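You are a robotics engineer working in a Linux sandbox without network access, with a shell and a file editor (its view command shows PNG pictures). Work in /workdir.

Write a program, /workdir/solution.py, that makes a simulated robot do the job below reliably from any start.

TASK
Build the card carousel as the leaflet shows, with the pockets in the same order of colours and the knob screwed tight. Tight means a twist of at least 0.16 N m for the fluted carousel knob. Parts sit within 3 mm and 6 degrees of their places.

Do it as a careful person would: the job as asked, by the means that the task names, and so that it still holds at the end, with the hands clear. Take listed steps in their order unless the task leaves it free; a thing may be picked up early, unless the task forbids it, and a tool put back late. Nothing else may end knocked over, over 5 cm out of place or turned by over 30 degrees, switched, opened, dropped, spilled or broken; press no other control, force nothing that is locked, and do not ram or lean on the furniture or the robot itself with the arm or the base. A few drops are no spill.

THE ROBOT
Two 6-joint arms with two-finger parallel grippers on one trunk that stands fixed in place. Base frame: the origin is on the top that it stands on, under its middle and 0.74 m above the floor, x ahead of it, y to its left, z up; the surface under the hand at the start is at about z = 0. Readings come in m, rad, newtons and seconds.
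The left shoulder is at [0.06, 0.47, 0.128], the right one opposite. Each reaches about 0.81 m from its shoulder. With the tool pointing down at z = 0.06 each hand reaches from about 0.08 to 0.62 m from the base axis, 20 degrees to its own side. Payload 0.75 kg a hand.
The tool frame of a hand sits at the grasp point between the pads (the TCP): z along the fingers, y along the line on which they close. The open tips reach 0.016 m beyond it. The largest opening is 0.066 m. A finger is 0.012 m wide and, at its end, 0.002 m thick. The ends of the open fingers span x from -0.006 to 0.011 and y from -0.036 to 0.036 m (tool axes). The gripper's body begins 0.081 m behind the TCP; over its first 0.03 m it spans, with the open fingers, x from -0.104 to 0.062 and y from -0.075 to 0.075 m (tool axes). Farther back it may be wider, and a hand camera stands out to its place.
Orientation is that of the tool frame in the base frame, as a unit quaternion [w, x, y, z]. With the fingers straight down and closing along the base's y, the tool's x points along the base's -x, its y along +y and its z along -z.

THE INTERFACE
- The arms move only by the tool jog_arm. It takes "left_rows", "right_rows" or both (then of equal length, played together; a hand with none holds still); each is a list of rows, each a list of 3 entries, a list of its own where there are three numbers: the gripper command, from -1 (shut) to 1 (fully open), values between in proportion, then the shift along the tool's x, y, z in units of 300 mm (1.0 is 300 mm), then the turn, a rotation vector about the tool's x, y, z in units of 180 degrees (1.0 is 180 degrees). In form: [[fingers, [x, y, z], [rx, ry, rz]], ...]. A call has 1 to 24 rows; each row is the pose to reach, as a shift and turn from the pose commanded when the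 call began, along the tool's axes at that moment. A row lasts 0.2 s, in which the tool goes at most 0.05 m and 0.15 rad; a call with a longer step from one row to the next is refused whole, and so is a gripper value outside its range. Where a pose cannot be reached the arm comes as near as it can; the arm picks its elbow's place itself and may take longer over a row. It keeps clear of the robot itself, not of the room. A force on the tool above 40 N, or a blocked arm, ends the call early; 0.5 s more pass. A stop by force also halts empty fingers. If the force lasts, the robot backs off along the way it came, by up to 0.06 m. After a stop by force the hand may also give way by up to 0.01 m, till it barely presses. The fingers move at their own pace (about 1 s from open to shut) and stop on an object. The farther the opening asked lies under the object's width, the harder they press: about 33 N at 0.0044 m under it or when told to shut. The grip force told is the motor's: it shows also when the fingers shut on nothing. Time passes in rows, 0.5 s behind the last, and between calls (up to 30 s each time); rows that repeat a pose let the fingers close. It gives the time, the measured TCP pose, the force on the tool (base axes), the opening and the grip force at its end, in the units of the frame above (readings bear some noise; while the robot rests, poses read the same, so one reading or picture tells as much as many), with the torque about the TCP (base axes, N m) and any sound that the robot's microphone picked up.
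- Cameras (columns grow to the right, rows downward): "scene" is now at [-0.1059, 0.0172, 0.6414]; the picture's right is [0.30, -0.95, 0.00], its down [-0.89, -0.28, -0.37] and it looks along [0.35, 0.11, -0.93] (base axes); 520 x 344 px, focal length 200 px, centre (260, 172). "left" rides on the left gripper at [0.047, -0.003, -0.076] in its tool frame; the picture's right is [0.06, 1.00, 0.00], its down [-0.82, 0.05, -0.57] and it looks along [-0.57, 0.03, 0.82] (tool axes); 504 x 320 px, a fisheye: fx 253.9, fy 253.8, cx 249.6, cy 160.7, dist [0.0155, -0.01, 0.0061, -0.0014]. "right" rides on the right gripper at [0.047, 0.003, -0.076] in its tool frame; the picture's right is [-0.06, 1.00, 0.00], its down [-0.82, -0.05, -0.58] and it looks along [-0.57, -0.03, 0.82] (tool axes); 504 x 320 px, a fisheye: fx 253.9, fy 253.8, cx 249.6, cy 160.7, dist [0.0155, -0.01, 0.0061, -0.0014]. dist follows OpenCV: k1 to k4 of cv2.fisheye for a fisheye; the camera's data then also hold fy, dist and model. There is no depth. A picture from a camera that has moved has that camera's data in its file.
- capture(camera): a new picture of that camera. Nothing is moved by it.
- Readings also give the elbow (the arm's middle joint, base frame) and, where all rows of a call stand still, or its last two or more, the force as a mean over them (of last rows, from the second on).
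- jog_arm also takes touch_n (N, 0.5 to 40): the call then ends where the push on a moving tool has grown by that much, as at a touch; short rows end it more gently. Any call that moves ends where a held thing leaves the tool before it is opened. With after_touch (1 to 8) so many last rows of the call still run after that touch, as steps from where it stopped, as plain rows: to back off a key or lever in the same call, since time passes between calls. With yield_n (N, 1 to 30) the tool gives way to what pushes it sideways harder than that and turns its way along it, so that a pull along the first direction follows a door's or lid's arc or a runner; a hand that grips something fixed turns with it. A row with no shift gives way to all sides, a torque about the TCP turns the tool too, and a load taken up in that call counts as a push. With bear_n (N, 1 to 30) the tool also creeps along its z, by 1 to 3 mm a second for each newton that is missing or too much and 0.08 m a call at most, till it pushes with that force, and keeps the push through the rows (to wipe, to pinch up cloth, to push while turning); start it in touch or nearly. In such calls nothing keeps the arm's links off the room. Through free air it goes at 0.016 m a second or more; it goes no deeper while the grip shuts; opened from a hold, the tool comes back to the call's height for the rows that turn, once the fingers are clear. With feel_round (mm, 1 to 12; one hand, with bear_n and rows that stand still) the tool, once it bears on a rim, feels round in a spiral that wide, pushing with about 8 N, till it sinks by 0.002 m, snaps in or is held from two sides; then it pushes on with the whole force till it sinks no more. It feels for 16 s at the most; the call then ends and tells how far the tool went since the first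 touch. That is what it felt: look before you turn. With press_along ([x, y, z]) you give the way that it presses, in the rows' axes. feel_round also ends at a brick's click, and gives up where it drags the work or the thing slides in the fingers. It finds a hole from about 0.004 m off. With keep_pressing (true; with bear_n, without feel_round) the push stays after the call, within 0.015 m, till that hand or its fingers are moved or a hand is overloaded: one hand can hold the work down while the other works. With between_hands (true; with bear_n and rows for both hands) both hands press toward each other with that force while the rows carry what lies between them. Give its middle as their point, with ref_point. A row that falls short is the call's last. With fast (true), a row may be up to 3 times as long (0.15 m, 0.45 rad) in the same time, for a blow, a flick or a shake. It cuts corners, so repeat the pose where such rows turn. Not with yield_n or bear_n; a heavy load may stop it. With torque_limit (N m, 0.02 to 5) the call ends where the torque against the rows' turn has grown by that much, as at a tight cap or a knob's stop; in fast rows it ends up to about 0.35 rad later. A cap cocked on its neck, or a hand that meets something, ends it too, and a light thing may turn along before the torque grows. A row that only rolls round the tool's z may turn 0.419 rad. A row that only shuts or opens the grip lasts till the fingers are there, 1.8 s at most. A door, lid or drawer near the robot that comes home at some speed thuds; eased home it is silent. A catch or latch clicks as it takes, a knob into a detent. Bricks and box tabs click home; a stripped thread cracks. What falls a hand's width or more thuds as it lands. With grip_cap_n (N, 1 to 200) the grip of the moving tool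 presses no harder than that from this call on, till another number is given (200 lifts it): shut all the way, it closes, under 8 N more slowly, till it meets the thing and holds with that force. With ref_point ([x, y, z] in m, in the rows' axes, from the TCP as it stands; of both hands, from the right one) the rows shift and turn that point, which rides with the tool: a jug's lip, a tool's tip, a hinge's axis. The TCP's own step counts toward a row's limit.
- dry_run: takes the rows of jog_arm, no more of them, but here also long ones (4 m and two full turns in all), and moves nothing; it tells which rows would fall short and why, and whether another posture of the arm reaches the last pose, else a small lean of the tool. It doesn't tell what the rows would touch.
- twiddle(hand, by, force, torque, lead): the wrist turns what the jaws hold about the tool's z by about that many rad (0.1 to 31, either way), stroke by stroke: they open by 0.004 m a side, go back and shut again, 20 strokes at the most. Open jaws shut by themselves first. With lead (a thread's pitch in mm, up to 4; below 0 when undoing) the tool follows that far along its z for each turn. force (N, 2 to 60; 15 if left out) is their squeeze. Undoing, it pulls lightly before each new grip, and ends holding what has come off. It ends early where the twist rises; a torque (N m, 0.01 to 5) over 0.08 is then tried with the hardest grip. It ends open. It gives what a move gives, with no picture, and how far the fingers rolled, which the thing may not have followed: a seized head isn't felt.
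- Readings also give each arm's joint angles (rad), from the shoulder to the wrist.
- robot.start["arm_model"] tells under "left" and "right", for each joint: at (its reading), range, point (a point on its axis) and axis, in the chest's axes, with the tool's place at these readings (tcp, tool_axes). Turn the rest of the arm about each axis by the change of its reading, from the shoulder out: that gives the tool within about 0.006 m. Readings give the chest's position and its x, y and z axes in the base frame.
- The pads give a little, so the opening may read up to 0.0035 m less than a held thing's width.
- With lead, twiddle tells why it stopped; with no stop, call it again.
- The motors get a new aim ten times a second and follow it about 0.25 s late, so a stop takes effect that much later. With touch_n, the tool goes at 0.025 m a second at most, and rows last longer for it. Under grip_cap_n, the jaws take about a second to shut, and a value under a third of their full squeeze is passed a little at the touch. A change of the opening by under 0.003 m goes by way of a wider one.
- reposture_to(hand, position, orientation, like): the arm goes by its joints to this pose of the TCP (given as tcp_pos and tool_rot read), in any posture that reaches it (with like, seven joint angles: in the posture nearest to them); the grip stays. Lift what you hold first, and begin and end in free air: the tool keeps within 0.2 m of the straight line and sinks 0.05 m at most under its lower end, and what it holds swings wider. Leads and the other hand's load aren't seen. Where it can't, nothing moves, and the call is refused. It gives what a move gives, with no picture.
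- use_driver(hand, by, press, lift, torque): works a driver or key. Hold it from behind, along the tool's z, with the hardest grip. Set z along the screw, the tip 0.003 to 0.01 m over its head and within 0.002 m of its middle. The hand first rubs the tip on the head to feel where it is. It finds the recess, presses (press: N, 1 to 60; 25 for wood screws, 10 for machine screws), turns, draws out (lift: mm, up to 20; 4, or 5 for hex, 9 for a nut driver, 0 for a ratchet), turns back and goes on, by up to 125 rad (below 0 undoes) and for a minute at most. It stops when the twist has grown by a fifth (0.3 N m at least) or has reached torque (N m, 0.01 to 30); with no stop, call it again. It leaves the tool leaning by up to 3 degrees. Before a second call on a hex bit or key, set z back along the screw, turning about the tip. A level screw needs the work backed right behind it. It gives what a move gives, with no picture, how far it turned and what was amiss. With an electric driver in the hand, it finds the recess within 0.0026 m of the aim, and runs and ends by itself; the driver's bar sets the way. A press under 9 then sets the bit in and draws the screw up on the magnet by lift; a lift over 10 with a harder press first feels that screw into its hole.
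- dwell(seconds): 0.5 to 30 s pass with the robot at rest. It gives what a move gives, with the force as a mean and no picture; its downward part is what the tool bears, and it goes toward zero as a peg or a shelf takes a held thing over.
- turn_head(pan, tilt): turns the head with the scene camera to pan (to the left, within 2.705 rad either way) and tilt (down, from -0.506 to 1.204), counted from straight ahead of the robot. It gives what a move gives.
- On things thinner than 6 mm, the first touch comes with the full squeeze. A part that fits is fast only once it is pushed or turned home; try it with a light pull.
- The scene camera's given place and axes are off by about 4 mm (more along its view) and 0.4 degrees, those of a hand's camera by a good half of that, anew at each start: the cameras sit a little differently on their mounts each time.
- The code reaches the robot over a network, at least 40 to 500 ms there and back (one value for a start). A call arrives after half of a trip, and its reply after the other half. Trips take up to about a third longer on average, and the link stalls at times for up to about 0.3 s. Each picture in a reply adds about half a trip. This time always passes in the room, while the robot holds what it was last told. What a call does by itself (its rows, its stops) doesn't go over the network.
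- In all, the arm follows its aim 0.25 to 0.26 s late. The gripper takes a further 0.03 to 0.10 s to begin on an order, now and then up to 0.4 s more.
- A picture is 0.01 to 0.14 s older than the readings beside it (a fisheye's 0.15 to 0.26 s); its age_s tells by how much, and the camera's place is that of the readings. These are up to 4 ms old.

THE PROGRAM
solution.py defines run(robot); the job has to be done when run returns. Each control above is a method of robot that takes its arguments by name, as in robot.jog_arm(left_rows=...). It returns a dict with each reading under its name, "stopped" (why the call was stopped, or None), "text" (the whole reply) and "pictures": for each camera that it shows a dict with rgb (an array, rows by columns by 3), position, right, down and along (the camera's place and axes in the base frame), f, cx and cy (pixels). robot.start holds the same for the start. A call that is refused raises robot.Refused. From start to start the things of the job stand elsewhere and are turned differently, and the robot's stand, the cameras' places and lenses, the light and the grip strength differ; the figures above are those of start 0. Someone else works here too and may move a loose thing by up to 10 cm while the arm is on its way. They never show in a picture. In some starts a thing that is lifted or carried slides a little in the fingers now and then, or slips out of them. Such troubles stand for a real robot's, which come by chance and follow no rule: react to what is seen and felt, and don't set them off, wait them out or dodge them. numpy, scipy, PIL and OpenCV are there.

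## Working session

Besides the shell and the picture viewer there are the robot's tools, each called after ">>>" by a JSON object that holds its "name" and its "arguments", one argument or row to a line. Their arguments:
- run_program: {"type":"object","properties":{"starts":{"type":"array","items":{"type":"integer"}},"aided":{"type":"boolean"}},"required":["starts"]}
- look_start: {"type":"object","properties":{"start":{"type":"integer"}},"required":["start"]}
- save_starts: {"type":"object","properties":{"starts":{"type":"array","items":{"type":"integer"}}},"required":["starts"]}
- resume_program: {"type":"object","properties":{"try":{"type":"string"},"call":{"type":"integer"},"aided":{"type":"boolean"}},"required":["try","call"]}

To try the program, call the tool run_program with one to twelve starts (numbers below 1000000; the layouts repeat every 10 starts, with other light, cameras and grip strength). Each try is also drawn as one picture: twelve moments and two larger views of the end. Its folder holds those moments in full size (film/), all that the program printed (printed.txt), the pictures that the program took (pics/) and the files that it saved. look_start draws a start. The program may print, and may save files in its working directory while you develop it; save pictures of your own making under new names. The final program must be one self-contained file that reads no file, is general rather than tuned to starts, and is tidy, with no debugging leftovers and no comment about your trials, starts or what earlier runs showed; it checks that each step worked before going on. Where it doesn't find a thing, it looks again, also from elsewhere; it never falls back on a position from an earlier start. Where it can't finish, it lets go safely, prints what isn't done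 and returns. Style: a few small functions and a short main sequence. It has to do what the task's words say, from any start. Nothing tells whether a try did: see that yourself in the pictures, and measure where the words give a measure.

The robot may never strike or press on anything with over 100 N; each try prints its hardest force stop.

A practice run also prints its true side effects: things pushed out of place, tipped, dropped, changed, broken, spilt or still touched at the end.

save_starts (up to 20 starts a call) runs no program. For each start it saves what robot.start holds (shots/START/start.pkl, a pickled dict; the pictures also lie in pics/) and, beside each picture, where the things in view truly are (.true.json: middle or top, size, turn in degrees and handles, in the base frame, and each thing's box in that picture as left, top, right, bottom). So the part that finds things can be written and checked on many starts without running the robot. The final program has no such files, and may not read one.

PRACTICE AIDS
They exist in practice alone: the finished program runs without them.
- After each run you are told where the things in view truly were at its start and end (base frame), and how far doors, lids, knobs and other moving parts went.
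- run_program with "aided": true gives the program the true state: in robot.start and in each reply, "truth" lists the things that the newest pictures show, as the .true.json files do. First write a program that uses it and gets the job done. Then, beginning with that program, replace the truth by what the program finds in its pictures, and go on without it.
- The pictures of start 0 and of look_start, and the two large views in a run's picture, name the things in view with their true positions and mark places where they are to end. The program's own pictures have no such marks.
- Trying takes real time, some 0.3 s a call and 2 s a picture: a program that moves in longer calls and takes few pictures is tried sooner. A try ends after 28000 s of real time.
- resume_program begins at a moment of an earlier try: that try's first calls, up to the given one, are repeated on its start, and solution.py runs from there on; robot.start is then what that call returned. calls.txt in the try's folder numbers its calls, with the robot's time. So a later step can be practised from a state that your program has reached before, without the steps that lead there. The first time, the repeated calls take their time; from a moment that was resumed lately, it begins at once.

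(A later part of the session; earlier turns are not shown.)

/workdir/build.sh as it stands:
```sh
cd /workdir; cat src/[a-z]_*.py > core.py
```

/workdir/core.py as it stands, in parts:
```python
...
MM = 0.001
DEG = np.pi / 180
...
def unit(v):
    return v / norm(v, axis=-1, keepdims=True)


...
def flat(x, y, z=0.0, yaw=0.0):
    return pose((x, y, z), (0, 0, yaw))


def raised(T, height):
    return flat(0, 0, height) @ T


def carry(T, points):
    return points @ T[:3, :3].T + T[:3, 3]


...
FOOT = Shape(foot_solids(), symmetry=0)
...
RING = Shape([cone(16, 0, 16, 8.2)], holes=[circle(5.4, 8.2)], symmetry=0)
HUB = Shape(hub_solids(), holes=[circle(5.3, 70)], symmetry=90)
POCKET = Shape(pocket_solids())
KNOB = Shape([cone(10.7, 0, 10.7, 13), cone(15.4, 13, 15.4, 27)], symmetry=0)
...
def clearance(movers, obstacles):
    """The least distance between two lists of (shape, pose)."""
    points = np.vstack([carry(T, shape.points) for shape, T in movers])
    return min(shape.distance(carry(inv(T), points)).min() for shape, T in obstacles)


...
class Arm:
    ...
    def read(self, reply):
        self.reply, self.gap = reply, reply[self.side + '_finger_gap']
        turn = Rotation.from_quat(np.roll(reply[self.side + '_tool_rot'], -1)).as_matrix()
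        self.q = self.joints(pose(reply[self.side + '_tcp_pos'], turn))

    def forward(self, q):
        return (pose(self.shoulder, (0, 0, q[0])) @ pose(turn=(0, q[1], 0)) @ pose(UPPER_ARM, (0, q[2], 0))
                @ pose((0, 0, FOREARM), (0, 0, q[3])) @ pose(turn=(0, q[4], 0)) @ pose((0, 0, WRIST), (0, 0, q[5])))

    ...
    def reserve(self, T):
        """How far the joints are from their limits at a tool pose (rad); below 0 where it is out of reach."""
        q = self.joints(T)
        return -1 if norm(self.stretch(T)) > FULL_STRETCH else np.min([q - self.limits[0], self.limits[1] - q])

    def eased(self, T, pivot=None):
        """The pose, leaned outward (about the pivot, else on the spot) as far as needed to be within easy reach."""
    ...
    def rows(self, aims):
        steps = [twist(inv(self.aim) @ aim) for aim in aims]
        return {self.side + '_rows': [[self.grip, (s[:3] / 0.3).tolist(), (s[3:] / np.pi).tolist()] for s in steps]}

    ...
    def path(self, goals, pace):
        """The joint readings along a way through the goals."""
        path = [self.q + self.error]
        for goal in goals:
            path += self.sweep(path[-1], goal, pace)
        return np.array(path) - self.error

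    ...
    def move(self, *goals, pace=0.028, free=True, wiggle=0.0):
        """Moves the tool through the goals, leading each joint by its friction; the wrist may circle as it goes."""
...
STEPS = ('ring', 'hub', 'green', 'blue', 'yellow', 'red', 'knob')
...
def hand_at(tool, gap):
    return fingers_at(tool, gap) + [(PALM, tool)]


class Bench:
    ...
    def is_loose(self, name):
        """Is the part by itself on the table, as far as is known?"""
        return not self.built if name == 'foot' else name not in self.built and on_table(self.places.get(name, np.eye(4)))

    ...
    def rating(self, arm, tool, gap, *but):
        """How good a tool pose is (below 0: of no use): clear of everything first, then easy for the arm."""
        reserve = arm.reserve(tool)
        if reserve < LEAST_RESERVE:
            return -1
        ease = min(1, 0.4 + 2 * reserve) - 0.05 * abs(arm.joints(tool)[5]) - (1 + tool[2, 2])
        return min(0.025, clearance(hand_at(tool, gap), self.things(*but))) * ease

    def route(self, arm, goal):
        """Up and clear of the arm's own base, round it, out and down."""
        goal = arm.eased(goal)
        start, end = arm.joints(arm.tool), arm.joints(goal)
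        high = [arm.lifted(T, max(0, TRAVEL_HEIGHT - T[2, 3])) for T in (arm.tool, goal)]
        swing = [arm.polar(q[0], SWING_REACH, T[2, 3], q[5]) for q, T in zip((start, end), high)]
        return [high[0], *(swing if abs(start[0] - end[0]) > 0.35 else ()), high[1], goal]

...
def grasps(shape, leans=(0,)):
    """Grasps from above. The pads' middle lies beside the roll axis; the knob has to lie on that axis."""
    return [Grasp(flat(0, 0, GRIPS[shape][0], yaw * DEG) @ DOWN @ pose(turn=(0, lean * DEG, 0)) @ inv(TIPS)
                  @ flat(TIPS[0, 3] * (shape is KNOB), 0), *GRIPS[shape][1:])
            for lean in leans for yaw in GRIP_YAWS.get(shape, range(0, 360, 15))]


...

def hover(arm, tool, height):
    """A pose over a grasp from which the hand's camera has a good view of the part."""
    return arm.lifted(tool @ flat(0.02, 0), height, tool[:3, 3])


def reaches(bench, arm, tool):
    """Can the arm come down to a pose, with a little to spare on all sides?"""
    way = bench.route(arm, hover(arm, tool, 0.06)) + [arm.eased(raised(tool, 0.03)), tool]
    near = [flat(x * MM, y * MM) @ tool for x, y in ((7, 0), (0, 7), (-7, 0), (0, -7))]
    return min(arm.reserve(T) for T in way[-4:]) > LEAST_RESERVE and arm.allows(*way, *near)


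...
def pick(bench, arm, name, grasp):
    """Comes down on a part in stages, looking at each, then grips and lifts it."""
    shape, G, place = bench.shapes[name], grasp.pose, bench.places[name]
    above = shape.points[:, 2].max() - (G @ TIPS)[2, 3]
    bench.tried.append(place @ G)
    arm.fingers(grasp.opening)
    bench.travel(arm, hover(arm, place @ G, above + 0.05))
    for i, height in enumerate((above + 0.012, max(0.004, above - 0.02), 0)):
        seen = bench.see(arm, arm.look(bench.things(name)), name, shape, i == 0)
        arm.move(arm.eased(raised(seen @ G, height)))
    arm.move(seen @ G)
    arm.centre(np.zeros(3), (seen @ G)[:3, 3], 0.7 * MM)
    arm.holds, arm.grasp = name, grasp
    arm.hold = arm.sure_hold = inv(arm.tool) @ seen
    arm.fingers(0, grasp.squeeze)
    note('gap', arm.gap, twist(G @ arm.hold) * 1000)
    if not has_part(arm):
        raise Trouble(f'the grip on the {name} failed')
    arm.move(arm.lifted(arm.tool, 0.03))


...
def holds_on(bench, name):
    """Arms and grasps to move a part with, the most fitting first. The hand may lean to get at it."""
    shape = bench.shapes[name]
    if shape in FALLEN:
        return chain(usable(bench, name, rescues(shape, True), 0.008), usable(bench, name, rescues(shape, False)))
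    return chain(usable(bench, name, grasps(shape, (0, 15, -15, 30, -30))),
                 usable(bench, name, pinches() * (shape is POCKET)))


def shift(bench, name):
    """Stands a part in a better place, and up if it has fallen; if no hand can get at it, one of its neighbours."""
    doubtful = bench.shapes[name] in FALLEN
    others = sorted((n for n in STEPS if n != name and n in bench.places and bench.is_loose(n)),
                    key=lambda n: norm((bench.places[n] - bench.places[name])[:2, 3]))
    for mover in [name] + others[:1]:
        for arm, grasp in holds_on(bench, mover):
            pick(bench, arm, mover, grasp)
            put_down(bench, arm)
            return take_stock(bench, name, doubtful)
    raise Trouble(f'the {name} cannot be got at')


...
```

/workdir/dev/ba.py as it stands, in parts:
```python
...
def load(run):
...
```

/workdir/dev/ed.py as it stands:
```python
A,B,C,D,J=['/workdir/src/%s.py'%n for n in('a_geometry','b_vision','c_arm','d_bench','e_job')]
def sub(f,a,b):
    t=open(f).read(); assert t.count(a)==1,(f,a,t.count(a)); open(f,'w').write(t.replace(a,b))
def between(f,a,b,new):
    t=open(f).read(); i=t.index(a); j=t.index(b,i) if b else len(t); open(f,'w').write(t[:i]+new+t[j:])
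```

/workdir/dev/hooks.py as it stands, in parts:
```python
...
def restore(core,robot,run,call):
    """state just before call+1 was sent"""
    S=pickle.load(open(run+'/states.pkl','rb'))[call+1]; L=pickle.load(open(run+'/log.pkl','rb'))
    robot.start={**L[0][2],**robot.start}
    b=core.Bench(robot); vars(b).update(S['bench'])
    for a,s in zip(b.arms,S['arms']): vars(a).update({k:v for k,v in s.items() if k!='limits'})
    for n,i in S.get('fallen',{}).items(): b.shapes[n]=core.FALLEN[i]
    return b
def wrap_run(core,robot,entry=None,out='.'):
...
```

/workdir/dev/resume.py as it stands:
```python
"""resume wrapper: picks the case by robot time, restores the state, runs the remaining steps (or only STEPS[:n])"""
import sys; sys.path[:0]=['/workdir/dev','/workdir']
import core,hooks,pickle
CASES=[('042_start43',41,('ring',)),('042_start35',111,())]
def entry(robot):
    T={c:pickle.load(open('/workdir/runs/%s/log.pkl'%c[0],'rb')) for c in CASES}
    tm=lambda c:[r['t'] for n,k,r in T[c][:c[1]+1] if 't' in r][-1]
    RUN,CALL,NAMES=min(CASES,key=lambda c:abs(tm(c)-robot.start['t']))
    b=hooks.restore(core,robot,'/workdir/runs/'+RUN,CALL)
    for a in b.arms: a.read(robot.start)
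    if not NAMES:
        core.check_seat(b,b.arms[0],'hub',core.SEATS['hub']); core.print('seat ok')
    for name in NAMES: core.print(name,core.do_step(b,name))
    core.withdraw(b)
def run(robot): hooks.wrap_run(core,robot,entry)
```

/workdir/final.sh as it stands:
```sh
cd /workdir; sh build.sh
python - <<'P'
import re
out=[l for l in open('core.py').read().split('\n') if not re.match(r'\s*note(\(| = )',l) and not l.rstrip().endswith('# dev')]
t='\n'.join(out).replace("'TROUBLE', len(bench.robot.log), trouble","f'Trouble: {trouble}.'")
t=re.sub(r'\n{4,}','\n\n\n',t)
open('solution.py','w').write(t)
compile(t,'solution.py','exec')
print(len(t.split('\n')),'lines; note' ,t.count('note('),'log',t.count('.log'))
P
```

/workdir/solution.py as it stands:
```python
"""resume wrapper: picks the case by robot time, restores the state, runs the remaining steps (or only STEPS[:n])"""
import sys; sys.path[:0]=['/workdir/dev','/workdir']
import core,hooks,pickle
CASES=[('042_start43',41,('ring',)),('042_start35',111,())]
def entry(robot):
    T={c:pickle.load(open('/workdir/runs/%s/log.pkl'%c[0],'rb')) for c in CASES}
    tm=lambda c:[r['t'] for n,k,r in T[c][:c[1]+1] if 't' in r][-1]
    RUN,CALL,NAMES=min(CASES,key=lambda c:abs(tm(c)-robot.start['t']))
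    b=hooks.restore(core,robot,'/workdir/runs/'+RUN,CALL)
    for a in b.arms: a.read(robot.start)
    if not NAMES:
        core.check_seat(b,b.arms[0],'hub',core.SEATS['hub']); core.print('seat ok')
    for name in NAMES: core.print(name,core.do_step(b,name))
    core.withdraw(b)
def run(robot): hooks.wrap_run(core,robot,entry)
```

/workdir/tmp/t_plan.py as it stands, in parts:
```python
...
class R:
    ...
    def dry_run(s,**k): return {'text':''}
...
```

```bash
cd /workdir; grep -v "^  part\|^find\|lag" runs/043_start43/notes.txt | cut -c1-150 | head -60;  python - <<'P'
import pickle,numpy as np
L=pickle.load(open('runs/043_start43/log.pkl','rb'))
import itertools
for i,(n,k,r) in enumerate(L):
    if n=='dry_run': print(i,r['text'].replace('right hand would fall short','FS').replace("the arm would meet the robot's body",'BODY').replace('no clear posture reaches the last pose from here','noP')[:170])
P
```

```text
foot [187.3  13.6] [187.3  13.6] [6.6 6.6] {'red': 13}
== ring 2
gap 0.0012 [-0.1 -0.8 -0.   0.8  2.9  5.4]
gap 0.0333 [ 0.3 -0.  -0.5  3.3 -1.4  8.4]
gap 0.0333 [ 0.4 -0.6  0.5 -0.7 -2.5 -1.1]
gap 0.0333 [ 0.4 -0.3  0.2 -5.7 -3.  -6.1]
gap 0.0333 [ 0.2  0.2  0.4 -0.9 -0.4 -1.7]
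TROUBLE 267 no grasp suits the ring
foot [187.3  13.7] [187.3  13.7] [6.6 6.6] {'red': 13}
== ring 274
gap 0.031 [-0.3 -0.6  0.6 -2.5  0.3  0.8]
post 0.64 [59. 64. 39. 49.] [ 0.5 -0.2  0. ] 0.5
post 0.71 [71. 62. 40. 63.] [-0. -0.  0.] 0.0
gap 0.0304 [ 0.  -0.4 -0.  -1.1  2.6  0. ]
  hold 0.92 [ 0.1  0.2  0.7 -0.4  0.2 -0.1]
  hold 0.81 [ 0.3  0.6 -0.1  0.3 -0.1 -0.1]
  hold 0.9 [ 0.4  0.7 -0.4  0.9 -0.3 -0.1]
  hold 0.86 [ 0.1  0.4  0.6 -0.3  0.1  0. ]
lined up [0.4 0.4 2.6] [ 1.2 -0.2 -0. ]
  hold 0.89 [ 0.3  0.6 -0.   0.2  0.1  0.1]
stage [ 0.3  0.  -4.5]
post 0.81 [81. 64. 28. 44.] [-0.2  0.1 -0.1] 0.5
left 0.94 [-0.2 -1.5  2.9  1.7 -6.2  0.4]
ring True
2 FS: row 6, 7, 8, 9, 10, 11 (row 6: BODY; short by 0.023 m and 0.0 rad; noP)
3 FS: row 6, 7, 8, 9, 10, 11, 12 (row 6: BODY; short by 0.009 m and 0.0 rad; noP)
4 FS: row 7, 8, 9, 10, 11, 12 (row 7: BODY; short by 0.034 m and 0.0 rad; noP)
5 FS: row 6, 7, 8, 9, 10, 11, 12 (row 6: BODY; short by 0.02 m and 0.0 rad; noP)
6 FS: row 6, 7, 8, 9, 10, 11, 12 (row 6: BODY; short by 0.023 m and 0.0 rad; noP)
7 FS: row 5, 6, 7, 8, 9, 10, 11 (row 5: BODY; short by 0.003 m and 0.0 rad; noP)
8 FS: row 6, 7, 8, 9, 10, 11 (row 6: BODY; short by 0.033 m and 0.0 rad; noP; it does with the tool turned by [-0.227, 0.087, 0.105] rad about the base axes)
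9 FS: row 6, 7, 8, 9, 10, 11 (row 6: BODY; short by 0.016 m and 0.0 rad; noP; it does with the tool turned by [-0.175, 0.192, 0.0] rad about the base axes)
10 FS: row 6, 7 (row 6: BODY; short by 0.014 m and 0.0 rad; another posture of the arm reaches the last pose)
11 FS: row 6, 7, 8, 9, 10, 11, 12 (row 6: BODY; short by 0.013 m and 0.0 rad; noP)
12 FS: row 5, 6, 7, 8, 9, 10, 11 (row 5: BODY; short by 0.004 m and 0.0 rad; noP)
13 FS: row 7, 8, 9, 10, 11, 12 (row 7: BODY; short by 0.031 m and 0.0 rad; noP)
14 FS: row 7, 8, 9, 10, 11, 12 (row 7: BODY; short by 0.029 m and 0.0 rad; noP; it does with the tool turned by [-0.471, -0.07, 0.209] rad about the base axes)
15 FS: row 6, 7, 8, 9, 10, 11 (row 6: BODY; short by 0.023 m and 0.0 rad; noP)
16 FS: row 6, 7, 8, 9, 10, 11, 12 (row 6: BODY; short by 0.009 m and 0.0 rad; noP)
17 FS: row 5, 6, 7, 8, 9, 10, 11 (row 5: BODY; short by 0.004 m and 0.0 rad; noP)
18 FS: row 6, 7, 8, 9, 10, 11, 12 (row 6: BODY; short by 0.015 m and 0.0 rad; noP)
19 FS: row 6, 7, 8, 9, 10, 11, 12 (row 6: BODY; short by 0.007 m and 0.0 rad; noP)
20 FS: row 6, 7, 9, 10, 11, 12, 13, 14 (row 6: joint 6 at its end (1 is at the shoulder); short by 0.003 m and 0.367 rad; noP)
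21 FS: row 6, 7, 8, 9, 10, 11, 12 (row 6: BODY; short by 0.014 m and 0.0 rad; noP)
22 FS: row 7, 8, 9, 10, 11, 12 (row 7: BODY; short by 0.034 m and 0.0 rad; noP)
23 FS: row 10, 11, 12, 13, 14, 15 (row 10: BODY; short by 0.019 m and 0.0 rad; noP)
24 FS: row 6, 7, 8, 9, 10, 11, 12 (row 6: BODY; short by 0.02 m and 0.0 rad; noP)
25 FS: row 6, 7, 8, 9, 10, 11, 12 (row 6: BODY; short by 0.023 m and 0.0 rad; noP)
26 FS: row 5, 6, 7, 8, 9, 10 (row 5: BODY; short by 0.046 m and 0.017 rad; noP)
27 FS: row 8, 9, 10, 11, 12, 13 (row 8: BODY; short by 0.012 m and 0.0 rad; noP)
28 FS: row 6, 7, 8, 9, 10, 11, 12, 13, 14 (row 6: joint 6 at its end (1 is at the shoulder); short by 0.023 m and 1.257 rad; noP)
29 FS: row 9, 10, 11, 12, 13, 14 (row 9: BODY; short by 0.033 m and 0.0 rad; noP)
30 FS: row 6, 7, 8, 9, 10, 11, 12, 13, 14 (row 6: joint 6 at its end (1 is at the shoulder); short by 0.015 m and 0.908 rad; noP)
31 FS: row 8, 9, 10, 11, 12, 13 (row 8: BODY; short by 0.022 m and 0.0 rad; noP)
32 FS: row 6, 7, 8, 9, 10, 11, 12, 13, 14 (row 6: joint 6 at its end (1 is at the shoulder); short by 0.009 m and 0.663 rad; noP)
33 FS: row 6, 7, 8, 9, 10, 11, 12, 13, 14 (row 6: joint 6 at its end (1 is at the shoulder); short by 0.037 m and 1.693 rad; noP)
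34 FS: row 10, 11, 12, 13, 14, 15 (row 10: BODY; short by 0.038 m and 0.0 rad; noP)
35 FS: row 11, 12, 13, 14, 15, 16 (row 11: BODY; short by 0.042 m and 0.0 rad; noP)
36 FS: row 6, 7, 8, 9, 10, 11, 12, 13, 14 (row 6: joint 6 at its end (1 is at the shoulder); short by 0.051 m and 2.077 rad; noP)
37 FS: row 13 (row 13: BODY; short by 0.008 m and 0.0 rad; noP; it does with the tool turned by [-0.14, -0.209, 0.017] rad about the base axes)
38 every row is in reach
51 every row is in reach
60 FS: row 6, 7, 8, 9, 10, 11 (row 6: BODY; short by 0.031 m and 0.0 rad; noP)
61 FS: row 6, 7, 8, 9, 10, 11, 12 (row 6: BODY; short by 0.008 m and 0.0 rad; noP)
62 FS: row 7, 8, 9, 10, 11, 12 (row 7: BODY; short by 0.033 m and 0.0 rad; noP)
63 FS: row 6, 7, 8, 9, 10, 11, 12 (row 6: BODY; short by 0.009 m and 0.0 rad; noP)
64 FS: row 6, 7, 8, 9, 10, 11, 12 (row 6: BODY; short by 0.005 m and 0.0 rad; noP)
65 FS: row 6, 7, 8, 9, 10, 11 (row 6: BODY; short by 0.032 m and 0.0 rad; noP)
66 FS: row 6, 7, 8, 9, 10, 11 (row 6: BODY; short by 0.022 m and 0.0 rad; noP; it does with the tool turned by [-0.227, 0.087, 0.105] rad about the base axes)
67 FS: row 6, 7, 8, 9, 10, 11 (row 6: BODY; short by 0.027 m and 0.0 rad; noP)
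68 FS: row 6, 7, 8, 9, 10, 11 (row 6: BODY; short by 0.019 m and 0.0 rad; noP; it does with the tool turned by [-0.157, -0.157, 0.14] rad about the base axes)
69 FS: row 7, 8, 9, 10, 11, 12 (row 7: BODY; short by 0.033 m and 0.0 rad; noP)
70 FS: row 6, 7, 8, 9, 10, 11 (row 6: BODY; short by 0.021 m and 0.0 rad; noP; it does with the tool turned by [-0.384, 0.297, 0.209] rad about the base axes)
71 FS: row 7, 8, 9, 10, 11, 12 (row 7: BODY; short by 0.03 m and 0.0 rad; noP)
72 FS: row 7, 8, 9, 10, 11, 12 (row 7: BODY; short by 0.03 m and 0.0 rad; noP; it does with the tool turned by [-0.471, -0.052, 0.209] rad about the base axes)
73 FS: row 6, 7, 8, 9, 10, 11 (row 6: BODY; short by 0.031 m and 0.0 rad; noP)
74 FS: row 6, 7, 8, 9, 10, 11, 12 (row 6: BODY; short by 0.008 m and 0.0 rad; noP)
75 FS: row 6, 7, 8, 9, 10, 11 (row 6: BODY; short by 0.019 m and 0.0 rad; noP)
76 FS: row 7, 8, 9, 10, 11, 12 (row 7: BODY; short by 0.032 m and 0.0 rad; noP)
77 FS: row 7, 8, 9, 10, 11, 12 (row 7: BODY; short by 0.043 m and 0.017 rad; noP)
78 FS: row 6, 7, 9, 10, 11, 12, 13, 14 (row 6: joint 6 at its end (1 is at the shoulder); short by 0.003 m and 0.367 rad; noP)
79 FS: row 7, 8, 9, 10, 11, 12 (row 7: BODY; short by 0.039 m and 0.017 rad; noP)
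80 FS: row 7, 8, 9, 10, 11, 12 (row 7: BODY; short by 0.033 m and 0.0 rad; noP)
81 FS: row 10, 11, 12, 13, 14, 15 (row 10: BODY; short by 0.015 m and 0.0 rad; noP)
82 FS: row 6, 7, 8, 9, 10, 11, 12 (row 6: BODY; short by 0.009 m and 0.0 rad; noP)
83 FS: row 6, 7, 8, 9, 10, 11, 12 (row 6: BODY; short by 0.005 m and 0.0 rad; noP)
84 FS: row 6, 7, 8, 9, 10, 11 (row 6: BODY; short by 0.022 m and 0.0 rad; noP)
85 every row is in reach
101 every row is in reach
111 FS: row 6, 7, 8, 9, 10, 11 (row 6: BODY; short by 0.023 m and 0.0 rad; noP)
112 FS: row 6, 7, 8, 9, 10, 11, 12 (row 6: BODY; short by 0.009 m and 0.0 rad; noP)
113 FS: row 7, 8, 9, 10, 11, 12 (row 7: BODY; short by 0.033 m and 0.0 rad; noP)
114 FS: row 6, 7, 8, 9, 10, 11, 12 (row 6: BODY; short by 0.018 m and 0.0 rad; noP)
115 FS: row 6, 7, 8, 9, 10, 11, 12 (row 6: BODY; short by 0.02 m and 0.0 rad; noP)
116 FS: row 6, 7, 8, 9, 10, 11 (row 6: BODY; short by 0.038 m and 0.0 rad; noP)
117 FS: row 6, 7, 8, 9, 10, 11 (row 6: BODY; short by 0.029 m and 0.0 rad; noP; it does with the tool turned by [-0.192, -0.105, 0.14] rad about the base axes)
118 FS: row 6, 7, 8, 9, 10, 11 (row 6: BODY; short by 0.016 m and 0.0 rad; noP; it does with the tool turned by [-0.175, 0.192, 0.0] rad about the base axes)
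119 FS: row 6, 7 (row 6: BODY; short by 0.014 m and 0.0 rad; another posture of the arm reaches the last pose)
120 FS: row 6, 7, 8, 9, 10, 11, 12 (row 6: BODY; short by 0.01 m and 0.0 rad; noP)
121 FS: row 6, 7, 8, 9, 10, 11 (row 6: BODY; short by 0.044 m and 0.0 rad; noP)
122 FS: row 7, 8, 9, 10, 11, 12 (row 7: BODY; short by 0.029 m and 0.0 rad; noP)
123 FS: row 7, 8, 9, 10, 11, 12 (row 7: BODY; short by 0.027 m and 0.0 rad; noP; it does with the tool turned by [-0.209, 0.14, 0.0] rad about the base axes)
124 FS: row 6, 7, 8, 9, 10, 11 (row 6: BODY; short by 0.023 m and 0.0 rad; noP)
125 FS: row 6, 7, 8, 9, 10, 11, 12 (row 6: BODY; short by 0.009 m and 0.0 rad; noP)
126 FS: row 6, 7, 8, 9, 10, 11 (row 6: BODY; short by 0.046 m and 0.0 rad; noP)
127 FS: row 6, 7, 8, 9, 10, 11, 12 (row 6: BODY; short by 0.012 m and 0.0 rad; noP)
128 FS: row 6, 7, 8, 9, 10, 11, 12 (row 6: BODY; short by 0.006 m and 0.0 rad; noP)
129 FS: row 6, 7, 9, 10, 11, 12, 13, 14 (row 6: joint 6 at its end (1 is at the shoulder); short by 0.002 m and 0.384 rad; noP)
130 FS: row 6, 7, 8, 9, 10, 11, 12 (row 6: BODY; short by 0.012 m and 0.0 rad; noP)
131 FS: row 7, 8, 9, 10, 11, 12 (row 7: BODY; short by 0.033 m and 0.0 rad; noP)
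132 FS: row 10, 11, 12, 13, 14, 15 (row 10: BODY; short by 0.018 m and 0.0 rad; noP)
133 FS: row 6, 7, 8, 9, 10, 11, 12 (row 6: BODY; short by 0.018 m and 0.0 rad; noP)
134 FS: row 6, 7, 8, 9, 10, 11, 12 (row 6: BODY; short by 0.02 m and 0.0 rad; noP)
135 FS: row 5, 6, 7, 8, 9, 10 (row 5: BODY; short by 0.041 m and 0.0 rad; noP)
136 every row is in reach
149 every row is in reach
158 FS: row 6, 7, 8, 9, 10, 11 (row 6: BODY; short by 0.027 m and 0.0 rad; noP)
159 FS: row 6, 7, 8, 9, 10, 11, 12 (row 6: BODY; short by 0.014 m and 0.0 rad; noP)
160 FS: row 6, 7, 8, 9, 10, 11, 12 (row 6: BODY; short by 0.005 m and 0.0 rad; noP)
161 FS: row 6, 7, 8, 9, 10, 11, 12 (row 6: BODY; short by 0.023 m and 0.0 rad; noP)
162 FS: row 6, 7, 8, 9, 10, 11, 12 (row 6: BODY; short by 0.023 m and 0.0 rad; noP)
163 FS: row 5, 6, 7, 8, 9, 10, 11 (row 5: BODY; short by 0.007 m and 0.0 rad; noP)
164 FS: row 6, 7, 8, 9, 10, 11 (row 6: BODY; short by 0.037 m and 0.0 rad; noP; it does with the tool turned by [-0.227, 0.471, 0.0] rad about the base axes)
165 FS: row 6, 7, 8, 9, 10, 11 (row 6: BODY; short by 0.024 m and 0.0 rad; noP; it does with the tool turned by [-0.349, 0.401, 0.017] rad about the base axes)
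166 FS: row 6, 7, 8, 9, 10, 11 (row 6: BODY; short by 0.018 m and 0.0 rad; another posture of the arm reaches the last pose)
167 FS: row 6, 7, 8, 9, 10, 11, 12 (row 6: BODY; short by 0.013 m and 0.0 rad; noP)
168 FS: row 6, 7, 8, 9, 10, 11 (row 6: BODY; short by 0.046 m and 0.0 rad; noP)
169 FS: row 7, 8, 9, 10, 11, 12 (row 7: BODY; short by 0.037 m and 0.0 rad; noP)
170 FS: row 7, 8, 9, 10, 11, 12 (row 7: BODY; short by 0.036 m and 0.0 rad; noP; it does with the tool turned by [-0.436, 0.297, 0.017] rad about the base axes)
171 FS: row 6, 7, 8, 9, 10, 11 (row 6: BODY; short by 0.047 m and 0.0 rad; noP)
172 FS: row 6, 7, 8, 9, 10, 11 (row 6: BODY; short by 0.027 m and 0.0 rad; noP)
173 FS: row 6, 7, 8, 9, 10, 11, 12 (row 6: BODY; short by 0.013 m and 0.0 rad; noP)
174 FS: row 6, 7, 8, 9, 10, 11, 12 (row 6: BODY; short by 0.014 m and 0.0 rad; noP)
175 FS: row 6, 7, 8, 9, 10, 11, 12 (row 6: BODY; short by 0.006 m and 0.0 rad; noP)
176 FS: row 6, 7, 9, 10, 11, 12, 13, 14 (row 6: joint 6 at its end (1 is at the shoulder); short by 0.002 m and 0.384 rad; noP)
177 FS: row 6, 7, 8, 9, 10, 11, 12 (row 6: BODY; short by 0.012 m and 0.0 rad; noP)
178 FS: row 6, 7, 8, 9, 10, 11, 12 (row 6: BODY; short by 0.005 m and 0.0 rad; noP)
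179 FS: row 10, 11, 12, 13, 14, 15 (row 10: BODY; short by 0.02 m and 0.0 rad; noP)
180 FS: row 6, 7, 8, 9, 10, 11, 12 (row 6: BODY; short by 0.023 m and 0.0 rad; noP)
181 FS: row 6, 7, 8, 9, 10, 11, 12 (row 6: BODY; short by 0.023 m and 0.0 rad; noP)
182 FS: row 5, 6, 7, 8, 9, 10 (row 5: BODY; short by 0.044 m and 0.0 rad; noP)
183 FS: row 7, 8, 9, 10, 11, 12, 13, 14, 15 (row 7: joint 6 at its end (1 is at the shoulder); short by 0.012 m and 0.803 rad; another posture of the arm reaches the last pos
184 FS: row 7, 8, 9, 10, 11, 12, 13, 14, 15 (row 7: joint 6 at its end (1 is at the shoulder); short by 0.018 m and 1.134 rad; another posture of the arm reaches the last pos
185 FS: row 7, 8, 9, 10, 11, 12, 13, 14, 15 (row 7: joint 6 at its end (1 is at the shoulder); short by 0.008 m and 0.611 rad; another posture of the arm reaches the last pos
186 FS: row 6, 7, 8, 9, 10, 11, 12, 13, 14, 15 (row 6: joint 6 at its end (1 is at the shoulder); short by 0.012 m and 1.012 rad; another posture of the arm reaches the last 
187 every row is in reach
205 every row is in reach
214 FS: row 6, 7, 8, 9, 10, 11 (row 6: BODY; short by 0.028 m and 0.0 rad; noP)
215 FS: row 6, 7, 8, 9, 10, 11, 12 (row 6: BODY; short by 0.003 m and 0.0 rad; noP)
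216 FS: row 6, 7, 8, 9, 10, 11, 12 (row 6: BODY; short by 0.014 m and 0.0 rad; noP)
217 FS: row 6, 7, 8, 9, 10, 11, 12 (row 6: BODY; short by 0.023 m and 0.0 rad; noP)
218 FS: row 6, 7, 8, 9, 10, 11, 12 (row 6: BODY; short by 0.023 m and 0.0 rad; noP)
219 FS: row 5, 6, 7, 8, 9, 10, 11 (row 5: BODY; short by 0.007 m and 0.0 rad; noP)
220 FS: row 6, 7, 8, 9, 10, 11 (row 6: BODY; short by 0.037 m and 0.0 rad; noP; it does with the tool turned by [-0.227, 0.471, 0.017] rad about the base axes)
221 FS: row 6, 7, 8, 9, 10, 11 (row 6: BODY; short by 0.025 m and 0.0 rad; noP; it does with the tool turned by [-0.349, 0.401, 0.017] rad about the base axes)
222 FS: row 6, 7, 8, 9, 10, 11 (row 6: BODY; short by 0.019 m and 0.0 rad; another posture of the arm reaches the last pose)
223 FS: row 6, 7, 8, 9, 10, 11, 12 (row 6: BODY; short by 0.013 m and 0.0 rad; noP)
224 FS: row 6, 7, 8, 9, 10, 11 (row 6: BODY; short by 0.045 m and 0.0 rad; noP)
225 FS: row 7, 8, 9, 10, 11, 12 (row 7: BODY; short by 0.037 m and 0.0 rad; noP)
226 FS: row 7, 8, 9, 10, 11, 12 (row 7: BODY; short by 0.035 m and 0.0 rad; noP)
227 FS: row 6, 7, 8, 9, 10, 11 (row 6: BODY; short by 0.047 m and 0.017 rad; noP)
228 FS: row 6, 7, 8, 9, 10, 11, 12 (row 6: BODY; short by 0.013 m and 0.0 rad; noP)
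229 FS: row 6, 7, 8, 9, 10, 11 (row 6: BODY; short by 0.028 m and 0.0 rad; noP)
230 FS: row 6, 7, 8, 9, 10, 11, 12 (row 6: BODY; short by 0.006 m and 0.0 rad; noP)
231 FS: row 6, 7, 9, 10, 11, 12, 13, 14 (row 6: joint 6 at its end (1 is at the shoulder); short by 0.003 m and 0.367 rad; noP)
232 FS: row 6, 7, 8, 9, 10, 11, 12 (row 6: BODY; short by 0.012 m and 0.0 rad; noP)
233 FS: row 6, 7, 8, 9, 10, 11, 12 (row 6: BODY; short by 0.003 m and 0.0 rad; noP)
234 FS: row 6, 7, 8, 9, 10, 11, 12 (row 6: BODY; short by 0.014 m and 0.0 rad; noP)
235 FS: row 10, 11, 12, 13, 14, 15 (row 10: BODY; short by 0.02 m and 0.0 rad; noP)
236 FS: row 6, 7, 8, 9, 10, 11, 12 (row 6: BODY; short by 0.023 m and 0.0 rad; noP)
237 FS: row 6, 7, 8, 9, 10, 11, 12 (row 6: BODY; short by 0.023 m and 0.0 rad; noP)
238 FS: row 5, 6, 7, 8, 9, 10 (row 5: BODY; short by 0.044 m and 0.017 rad; noP)
239 FS: row 7, 8, 9, 10, 11, 12, 13, 14, 15 (row 7: joint 6 at its end (1 is at the shoulder); short by 0.012 m and 0.803 rad; another posture of the arm reaches the last pos
240 FS: row 7, 8, 9, 10, 11, 12, 13, 14, 15 (row 7: joint 6 at its end (1 is at the shoulder); short by 0.018 m and 1.117 rad; another posture of the arm reaches the last pos
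241 FS: row 6, 7, 8, 9, 10, 11, 12, 13, 14, 15 (row 6: joint 6 at its end (1 is at the shoulder); short by 0.015 m and 1.1 rad; another posture of the arm reaches the last po
242 FS: row 6, 7, 8, 9, 10, 11, 12, 13, 14, 15 (row 6: joint 6 at its end (1 is at the shoulder); short by 0.012 m and 1.012 rad; another posture of the arm reaches the last 
243 FS: row 11, 12, 13, 14, 15 (row 11: BODY; short by 0.006 m and 0.0 rad; noP; it does with the tool turned by [-0.175, -0.14, -0.122] rad about the base axes)
244 FS: row 6, 7, 8, 9, 10, 11, 12, 13, 14 (row 6: joint 6 at its end (1 is at the shoulder); short by 0.036 m and 1.553 rad; noP; it does with the tool turned by [-0.244, 0.
245 every row is in reach
258 every row is in reach
268 every row is in reach
274 FS: row 10, 11, 12, 13, 14, 15 (row 10: BODY; short by 0.021 m and 0.0 rad; noP)
275 FS: row 7, 8, 9, 10, 11, 12, 13 (row 7: BODY; short by 0.011 m and 0.0 rad; noP)
276 FS: row 7, 8, 9, 10, 11, 12, 13 (row 7: BODY; short by 0.02 m and 0.0 rad; noP)
277 FS: row 9, 10, 11, 12, 13, 14, 15 (row 9: BODY; short by 0.009 m and 0.0 rad; noP)
278 FS: row 10, 11, 12, 13, 14 (row 10: BODY; short by 0.021 m and 0.0 rad; noP; it does with the tool turned by [-0.262, 0.017, 0.017] rad about the base axes)
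279 FS: row 9, 10, 11, 12, 13, 14 (row 9: BODY; short by 0.024 m and 0.0 rad; noP; it does with the tool turned by [-0.227, 0.471, 0.017] rad about the base axes)
280 FS: row 7, 8, 9, 10, 11, 12, 13 (row 7: BODY; short by 0.021 m and 0.0 rad; noP)
281 FS: row 9, 10, 13 (row 9: BODY; short by 0.006 m and 0.0 rad; another posture of the arm reaches the last pose)
282 FS: row 10 (row 10: BODY; short by 0.026 m and 0.0 rad; another posture of the arm reaches the last pose)
283 every row is in reach
297 every row is in reach
307 every row is in reach
```

```bash
cd /workdir; cat > dev/near2.py <<'P'
import sys; sys.path[:0]=['/workdir/dev','/workdir']
import core,hooks,pickle
from core import *
def entry(robot):
    b=hooks.restore(core,robot,'/workdir/runs/042_start43',41)
    for a in b.arms: a.read(robot.start)
    arm=b.arms[1]; b.places.pop('green'); out=[]
    for r,bear in ((122,40),(122,62),(115,85),(130,20)):
        xy=arm.shoulder[:2]+r*MM*np.array([np.cos(bear*DEG),np.sin(bear*DEG)])
        b.places['ring']=flat(*xy,0,bear*DEG)
        core.print('r',r,'bearing',bear)
        for lean in (15,30,45,-15,-30,-45):
            row=''
            for yaw,G in zip(range(0,360,15),grasps(RING,(lean,))):
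                tool=b.places['ring']@G.pose
                if np.dot(tool[:2,2],unit(xy-arm.shoulder[:2]))>0.01 or yaw%30: continue
                rt=b.rating(arm,tool,G.opening,'ring')
                if arm.reserve(tool)<0: row+=' %3d:   x    '%yaw; continue
                hi=b.route(arm,tool)[:-1]
                ok=lambda T:'+' if arm.reserve(T)>0 and 'pose' not in dr(T) else '-'
                def dr(T):
                    try:
                        aims=[arm.forward(q) for q in arm.path(hi+[T],0.3)[1:]]
                        t=robot.dry_run(**arm.rows(aims[-24:]))['text']
                        return 'pose' if 'fall short' in t else ''
                    except Exception as e: return 'pose'
                row+=' %3d:%4.0f%s%s%s%s'%(yaw,rt*1000 if rt>-1 else -99,ok(tool),ok(raised(tool,0.03)),ok(hover(arm,tool,0.06)),ok(tool@flat(0,0,-0.06)))
            core.print(' lean %3d'%lean,row)
def run(robot): hooks.wrap_run(core,robot,entry)
P
cp dev/near2.py solution.py
```

```text
(no output)
```

>>> {"name": "resume_program", "arguments": {
  "try": "042_start43",
  "call": 41
}}

```text
start 43: the program ran to its end; ended at 337 s after 624 calls; force stops 0; side effects: none; picture: runs/045_start43/film.png
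truly, at the start (base frame, m): carousel foot middle [0.186, 0.058, 0.057], turned -10.0 degrees; white thrust ring middle [0.204, -0.337, 0.004], turned -40.0 degrees; grey carousel hub middle [0.064, 0.304, 0.035], turned -61.0 degrees; red card pocket middle [0.202, -0.136, 0.025], turned 105.0 degrees; yellow card pocket middle [0.191, 0.298, 0.025], turned -92.0 degrees; blue card pocket middle [0.348, 0.278, 0.025], turned -90.0 degrees; green card pocket middle [0.057, -0.328, 0.025], turned -167.0 degrees; fluted carousel knob middle [0.05, -0.117, 0.014], turned -1.0 degrees
truly, at the end (base frame, m): carousel foot middle [0.188, 0.018, 0.057], turned -9.0 degrees; white thrust ring middle [0.157, -0.388, 0.004], turned -40.0 degrees; grey carousel hub middle [0.064, 0.304, 0.035], turned -61.0 degrees; red card pocket middle [0.202, -0.136, 0.025], turned 105.0 degrees; yellow card pocket middle [0.191, 0.298, 0.025], turned -92.0 degrees; blue card pocket middle [0.348, 0.278, 0.025], turned -90.0 degrees; green card pocket middle [0.057, -0.328, 0.025], turned -167.0 degrees; fluted carousel knob middle [0.05, -0.117, 0.014], turned -1.0 degrees

 lean  15    0:  15--++  30:   2---+  60:  -8----  90: -10---- 270: -11---- 300:  -5---- 330:   5----
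 lean  30    0:  14+-++  30:   2---+  60:  -7----  90:  -7---- 270:  -7--+- 300:  -3--+- 330:   6---+
 lean  45    0:  12+-++  30:   3--++  60:  -5---+  90:  -6---- 270:  -6--+- 300:  -2--++ 330:   5--++
 lean -15   90: -10---- 120:  -5--+- 150: -11---- 180:   x     210: -11--+- 240:  -7--+- 270: -10----
 lean -30   90:  -6--+- 120:  -3--+- 150: -99---- 180:   x     210: -99--++ 240:  -5--+- 270:  -7----
 lean -45   90:  -3--+- 120:  -1--++ 150: -99---- 180:   x     210: -99--++ 240:  -2--++ 270:  -3----
r 122 bearing 62
 lean  15    0:  14--++  30:   5--++  60:  -4----  90: -11---- 270: -11--+- 300:  -5--+- 330:   1--+-
 lean  30    0:  13+-++  30:   6+-++  60:  -2----  90:  -6---- 270:  -7--+- 300:  -4--+- 330:   3--++
 lean  45    0:   1+-++  30:   6+-++  60:  -1--++  90:  -6---- 270:  -6--+- 300:  -3--++ 330:   3--++
 lean -15   90: -11---- 120:  -5---- 150: -11---- 180:   x     210: -11--++ 240:  -4--+- 270: -10--+-
 lean -30   90:  -7---- 120:  -3---- 150: -99---- 180:   x     210: -99--++ 240:  -2--+- 270:  -5--+-
 lean -45   90:  -3--+- 120:  -1---- 150: -99---- 180:   x     210: -99+-++ 240:  -0--++ 270:  -3--+-
r 115 bearing 85
 lean  15    0:   9--++  30:  -4----  60:  -8----  90: -17---- 270: -17---- 300:  -8---- 330:  -1---+
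 lean  30    0:   8+-++  30:  -3---+  60:  -7----  90: -12---- 270: -11--+- 300:  -7--++ 330:   0--++
 lean  45    0:   7+-++  30:  -2---+  60:  -5----  90:  -6---- 270:  -7--+- 300:  -5--++ 330:   1+-++
 lean -15   90: -15---- 120:  -7---- 150: -15---- 180:   x     210: -15--+- 240:  -7--+- 270: -15----
 lean -30   90: -10---- 120:  -5---- 150: -99---- 180:   x     210: -99--++ 240:  -5--+- 270:  -9----
 lean -45   90:  -3---- 120:  -2---- 150: -99---- 180:   x     210: -99--++ 240:  -2--+- 270:  -3----
r 130 bearing 20
 lean  15    0:  23++++  30:  10---+  60:   2----  90:  -3--+- 270:  -3--+- 300:   1--+- 330:   8--++
 lean  30    0:  21++++  30:  12--++  60:   3----  90:  -2--+- 270:  -3--+- 300:   2--++ 330:  11+-++
 lean  45    0:  18++++  30:  11--++  60:   4--++  90:  -4--+- 270:  -5--+- 300:   3--++ 330:   9+-++
 lean -15   90:  -3--+- 120:   1--+- 150:  -6--++ 180:   x     210:  -6--++ 240:   1--+- 270:  -3----
 lean -30   90:  -2--+- 120:   2--++ 150:   4--++ 180:   x     210:   5--++ 240:   2--+- 270:  -2----
 lean -45   90:  -3--+- 120:   1--++ 150: -99+-++ 180:   x     210: -99--++ 240:   1--++ 270:  -2----
```

```bash
cd /workdir; cat > tmp/e11.py <<'P'
from ed import *
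sub(J,'''def hover(arm, tool, height):''','''def backed(tool, height):
    """The pose drawn back along the fingers till it is so much higher."""
    return tool @ flat(0, 0, height / tool[2, 2])


def hover(arm, tool, height):''')
sub(J,"[arm.eased(raised(tool, 0.03)), tool]","[arm.eased(backed(tool, 0.03)), tool]")
sub(J,"arm.move(arm.eased(raised(seen @ G, height)))","arm.move(arm.eased(backed(seen @ G, height)))")
sub(J,"for x, y in ((7, 0), (0, 7), (-7, 0), (0, -7))]","for x, y in ((6, 0), (0, 6), (-6, 0), (0, -6))]")
sub(J,"grasps(shape, (0, 15, -15, 30, -30))","grasps(shape, range(-45, 46, 15))")
sub(J,'''    others = sorted((n for n in STEPS if n != name and n in bench.places and bench.is_loose(n)),
                    key=lambda n: norm((bench.places[n] - bench.places[name])[:2, 3]))
    for mover in [name] + others[:1]:
''','''    away = {n: norm((T - bench.places[name])[:2, 3]) for n, T in bench.places.items() if n in STEPS and bench.is_loose(n)}
    for mover in [name] + sorted((n for n in away if 0 < away[n] < 0.125), key=away.get):
''')
sub(J,"if no hand can get at it, one of its neighbours.","if no hand can get at it, a close neighbour.")
P
PYTHONPATH=dev python tmp/e11.py && sh build.sh && cp dev/resume.py solution.py; python - <<'P'
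import sys; sys.path[:0]=['/workdir']
from core import *
# lean sense for pockets / hub: are 45-degree leans sound?
for sh,n in ((POCKET,'pocket'),(HUB,'hub'),(KNOB,'knob'),(RING,'ring'),(FOOT,'foot')):
    for lean in (0,15,30,45,-45):
        G=grasps(sh,(lean,))[0]
        pts=np.vstack([carry(T,s.points) for s,T in hand_at(G.pose,G.opening)])
        print(n,lean,'clear %.1f'%(clearance(hand_at(G.pose,G.opening),[(sh,np.eye(4))])*1e3),'closed %.1f'%(clearance(hand_at(G.pose,G.width+.001),[(sh,np.eye(4))])*1e3),'lowest %.1f'%(pts[:,2].min()*1e3),end=' | ')
    print()
P
```

```text
pocket 0 clear 7.9 closed 0.3 lowest 10.0 | pocket 15 clear 7.9 closed 0.3 lowest 8.7 | pocket 30 clear 7.9 closed 0.3 lowest 7.5 | pocket 45 clear 7.9 closed 0.3 lowest 0.7 | pocket -45 clear 7.9 closed 0.3 lowest 6.3 | 
hub 0 clear 10.2 closed 0.5 lowest 46.0 | hub 15 clear 10.2 closed 0.5 lowest 44.7 | hub 30 clear 10.2 closed 0.5 lowest 43.5 | hub 45 clear 10.2 closed 0.5 lowest 36.7 | hub -45 clear 10.2 closed 0.5 lowest 42.3 | 
knob 0 clear 7.6 closed 1.1 lowest 10.0 | knob 15 clear 7.6 closed 1.7 lowest 9.6 | knob 30 clear 7.6 closed 1.2 lowest 9.2 | knob 45 clear 7.6 closed 0.7 lowest 3.2 | knob -45 clear 7.6 closed 0.7 lowest 3.8 | 
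ring 0 clear 9.0 closed 0.0 lowest 2.0 | ring 15 clear 9.0 closed 0.0 lowest 0.7 | ring 30 clear 9.0 closed 0.0 lowest -0.5 | ring 45 clear 9.0 closed 0.0 lowest -7.3 | ring -45 clear 9.0 closed 0.0 lowest -1.7 | 
foot 0 clear 10.0 closed 0.5 lowest 62.0 | foot 15 clear 8.5 closed 0.5 lowest 60.7 | foot 30 clear 9.2 closed 0.5 lowest 59.5 | foot 45 clear 11.0 closed 0.5 lowest 52.7 | foot -45 clear 9.6 closed 0.5 lowest 58.3 | 
```

```bash
cd /workdir; sed -i 's/grasps(shape, range(-45, 46, 15))/grasps(shape, range(-30, 31, 15))/' src/e_job.py; sh build.sh
```

```text
(no output)
```

>>> {"name": "resume_program", "arguments": {
  "try": "042_start43",
  "call": 41
}}

```text
start 43: the program ran to its end; ended at 260 s after 85 calls; force stops 0; side effects: none; picture: runs/046_start43/film.png
truly, at the start (base frame, m): carousel foot middle [0.186, 0.058, 0.057], turned -10.0 degrees; white thrust ring middle [0.204, -0.337, 0.004], turned -40.0 degrees; grey carousel hub middle [0.064, 0.304, 0.035], turned -61.0 degrees; red card pocket middle [0.202, -0.136, 0.025], turned 105.0 degrees; yellow card pocket middle [0.191, 0.298, 0.025], turned -92.0 degrees; blue card pocket middle [0.348, 0.278, 0.025], turned -90.0 degrees; green card pocket middle [0.057, -0.328, 0.025], turned -167.0 degrees; fluted carousel knob middle [0.05, -0.117, 0.014], turned -1.0 degrees
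truly, at the end (base frame, m): carousel foot middle [0.188, 0.018, 0.057], turned -9.0 degrees; white thrust ring middle [0.189, 0.019, 0.026], turned -8.0 degrees; grey carousel hub middle [0.064, 0.304, 0.035], turned -61.0 degrees; red card pocket middle [0.202, -0.136, 0.025], turned 105.0 degrees; yellow card pocket middle [0.191, 0.298, 0.025], turned -92.0 degrees; blue card pocket middle [0.348, 0.278, 0.025], turned -90.0 degrees; green card pocket middle [0.057, -0.328, 0.025], turned -167.0 degrees; fluted carousel knob middle [0.05, -0.117, 0.014], turned -1.0 degrees
ring True
```

```bash
cd /workdir; sh final.sh; awk 'length>120 {print FILENAME": "FNR": "length": "$0}' solution.py; python -m pyflakes solution.py 2>&1 | head; python -m pycodestyle --max-line-length=120 solution.py 2>&1 | head -3
```

```text
1286 lines; note 0 log 0
solution.py: 351: 122:     tries = [refine(view, lambda T: view.outline(shape, T), S, doubt) for S in guesses(view, shape, starts, reach, count)]
solution.py: 408: 121:         score = np.minimum(np.maximum((0.7 - level) * 5, (cool - 0.08) * 7), (0.55 - saturation) * 8 + (level < 0.2) * 8)
solution.py: 560: 122:             self.read(self.robot.reposture_to(hand=self.side, position=self.aim[:3, 3].tolist(), orientation=[w, x, y, z],
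solution.py: 719: 122:         return not self.built if name == 'foot' else name not in self.built and on_table(self.places.get(name, np.eye(4)))
solution.py: 1009: 122:     away = {n: norm((T - bench.places[name])[:2, 3]) for n, T in bench.places.items() if n in STEPS and bench.is_loose(n)}
solution.py: 1029: 123:     cost = ((reach - 0.5).clip(0) + 3 * (reach - 0.52).clip(0) + 0.3 * (0.04 - fixed).clip(0) + 5 * (0.018 - fixed).clip(0)
solution.py: 1208: 134:     on_knob = lambda stand: max((stand @ bench.seat('knob') @ G.pose for G in grasps(KNOB)), key=lambda T: T[:3, 0] @ arm.tool[:3, 0])
python3.13: No module named pyflakes
python3.13: No module named pycodestyle
```

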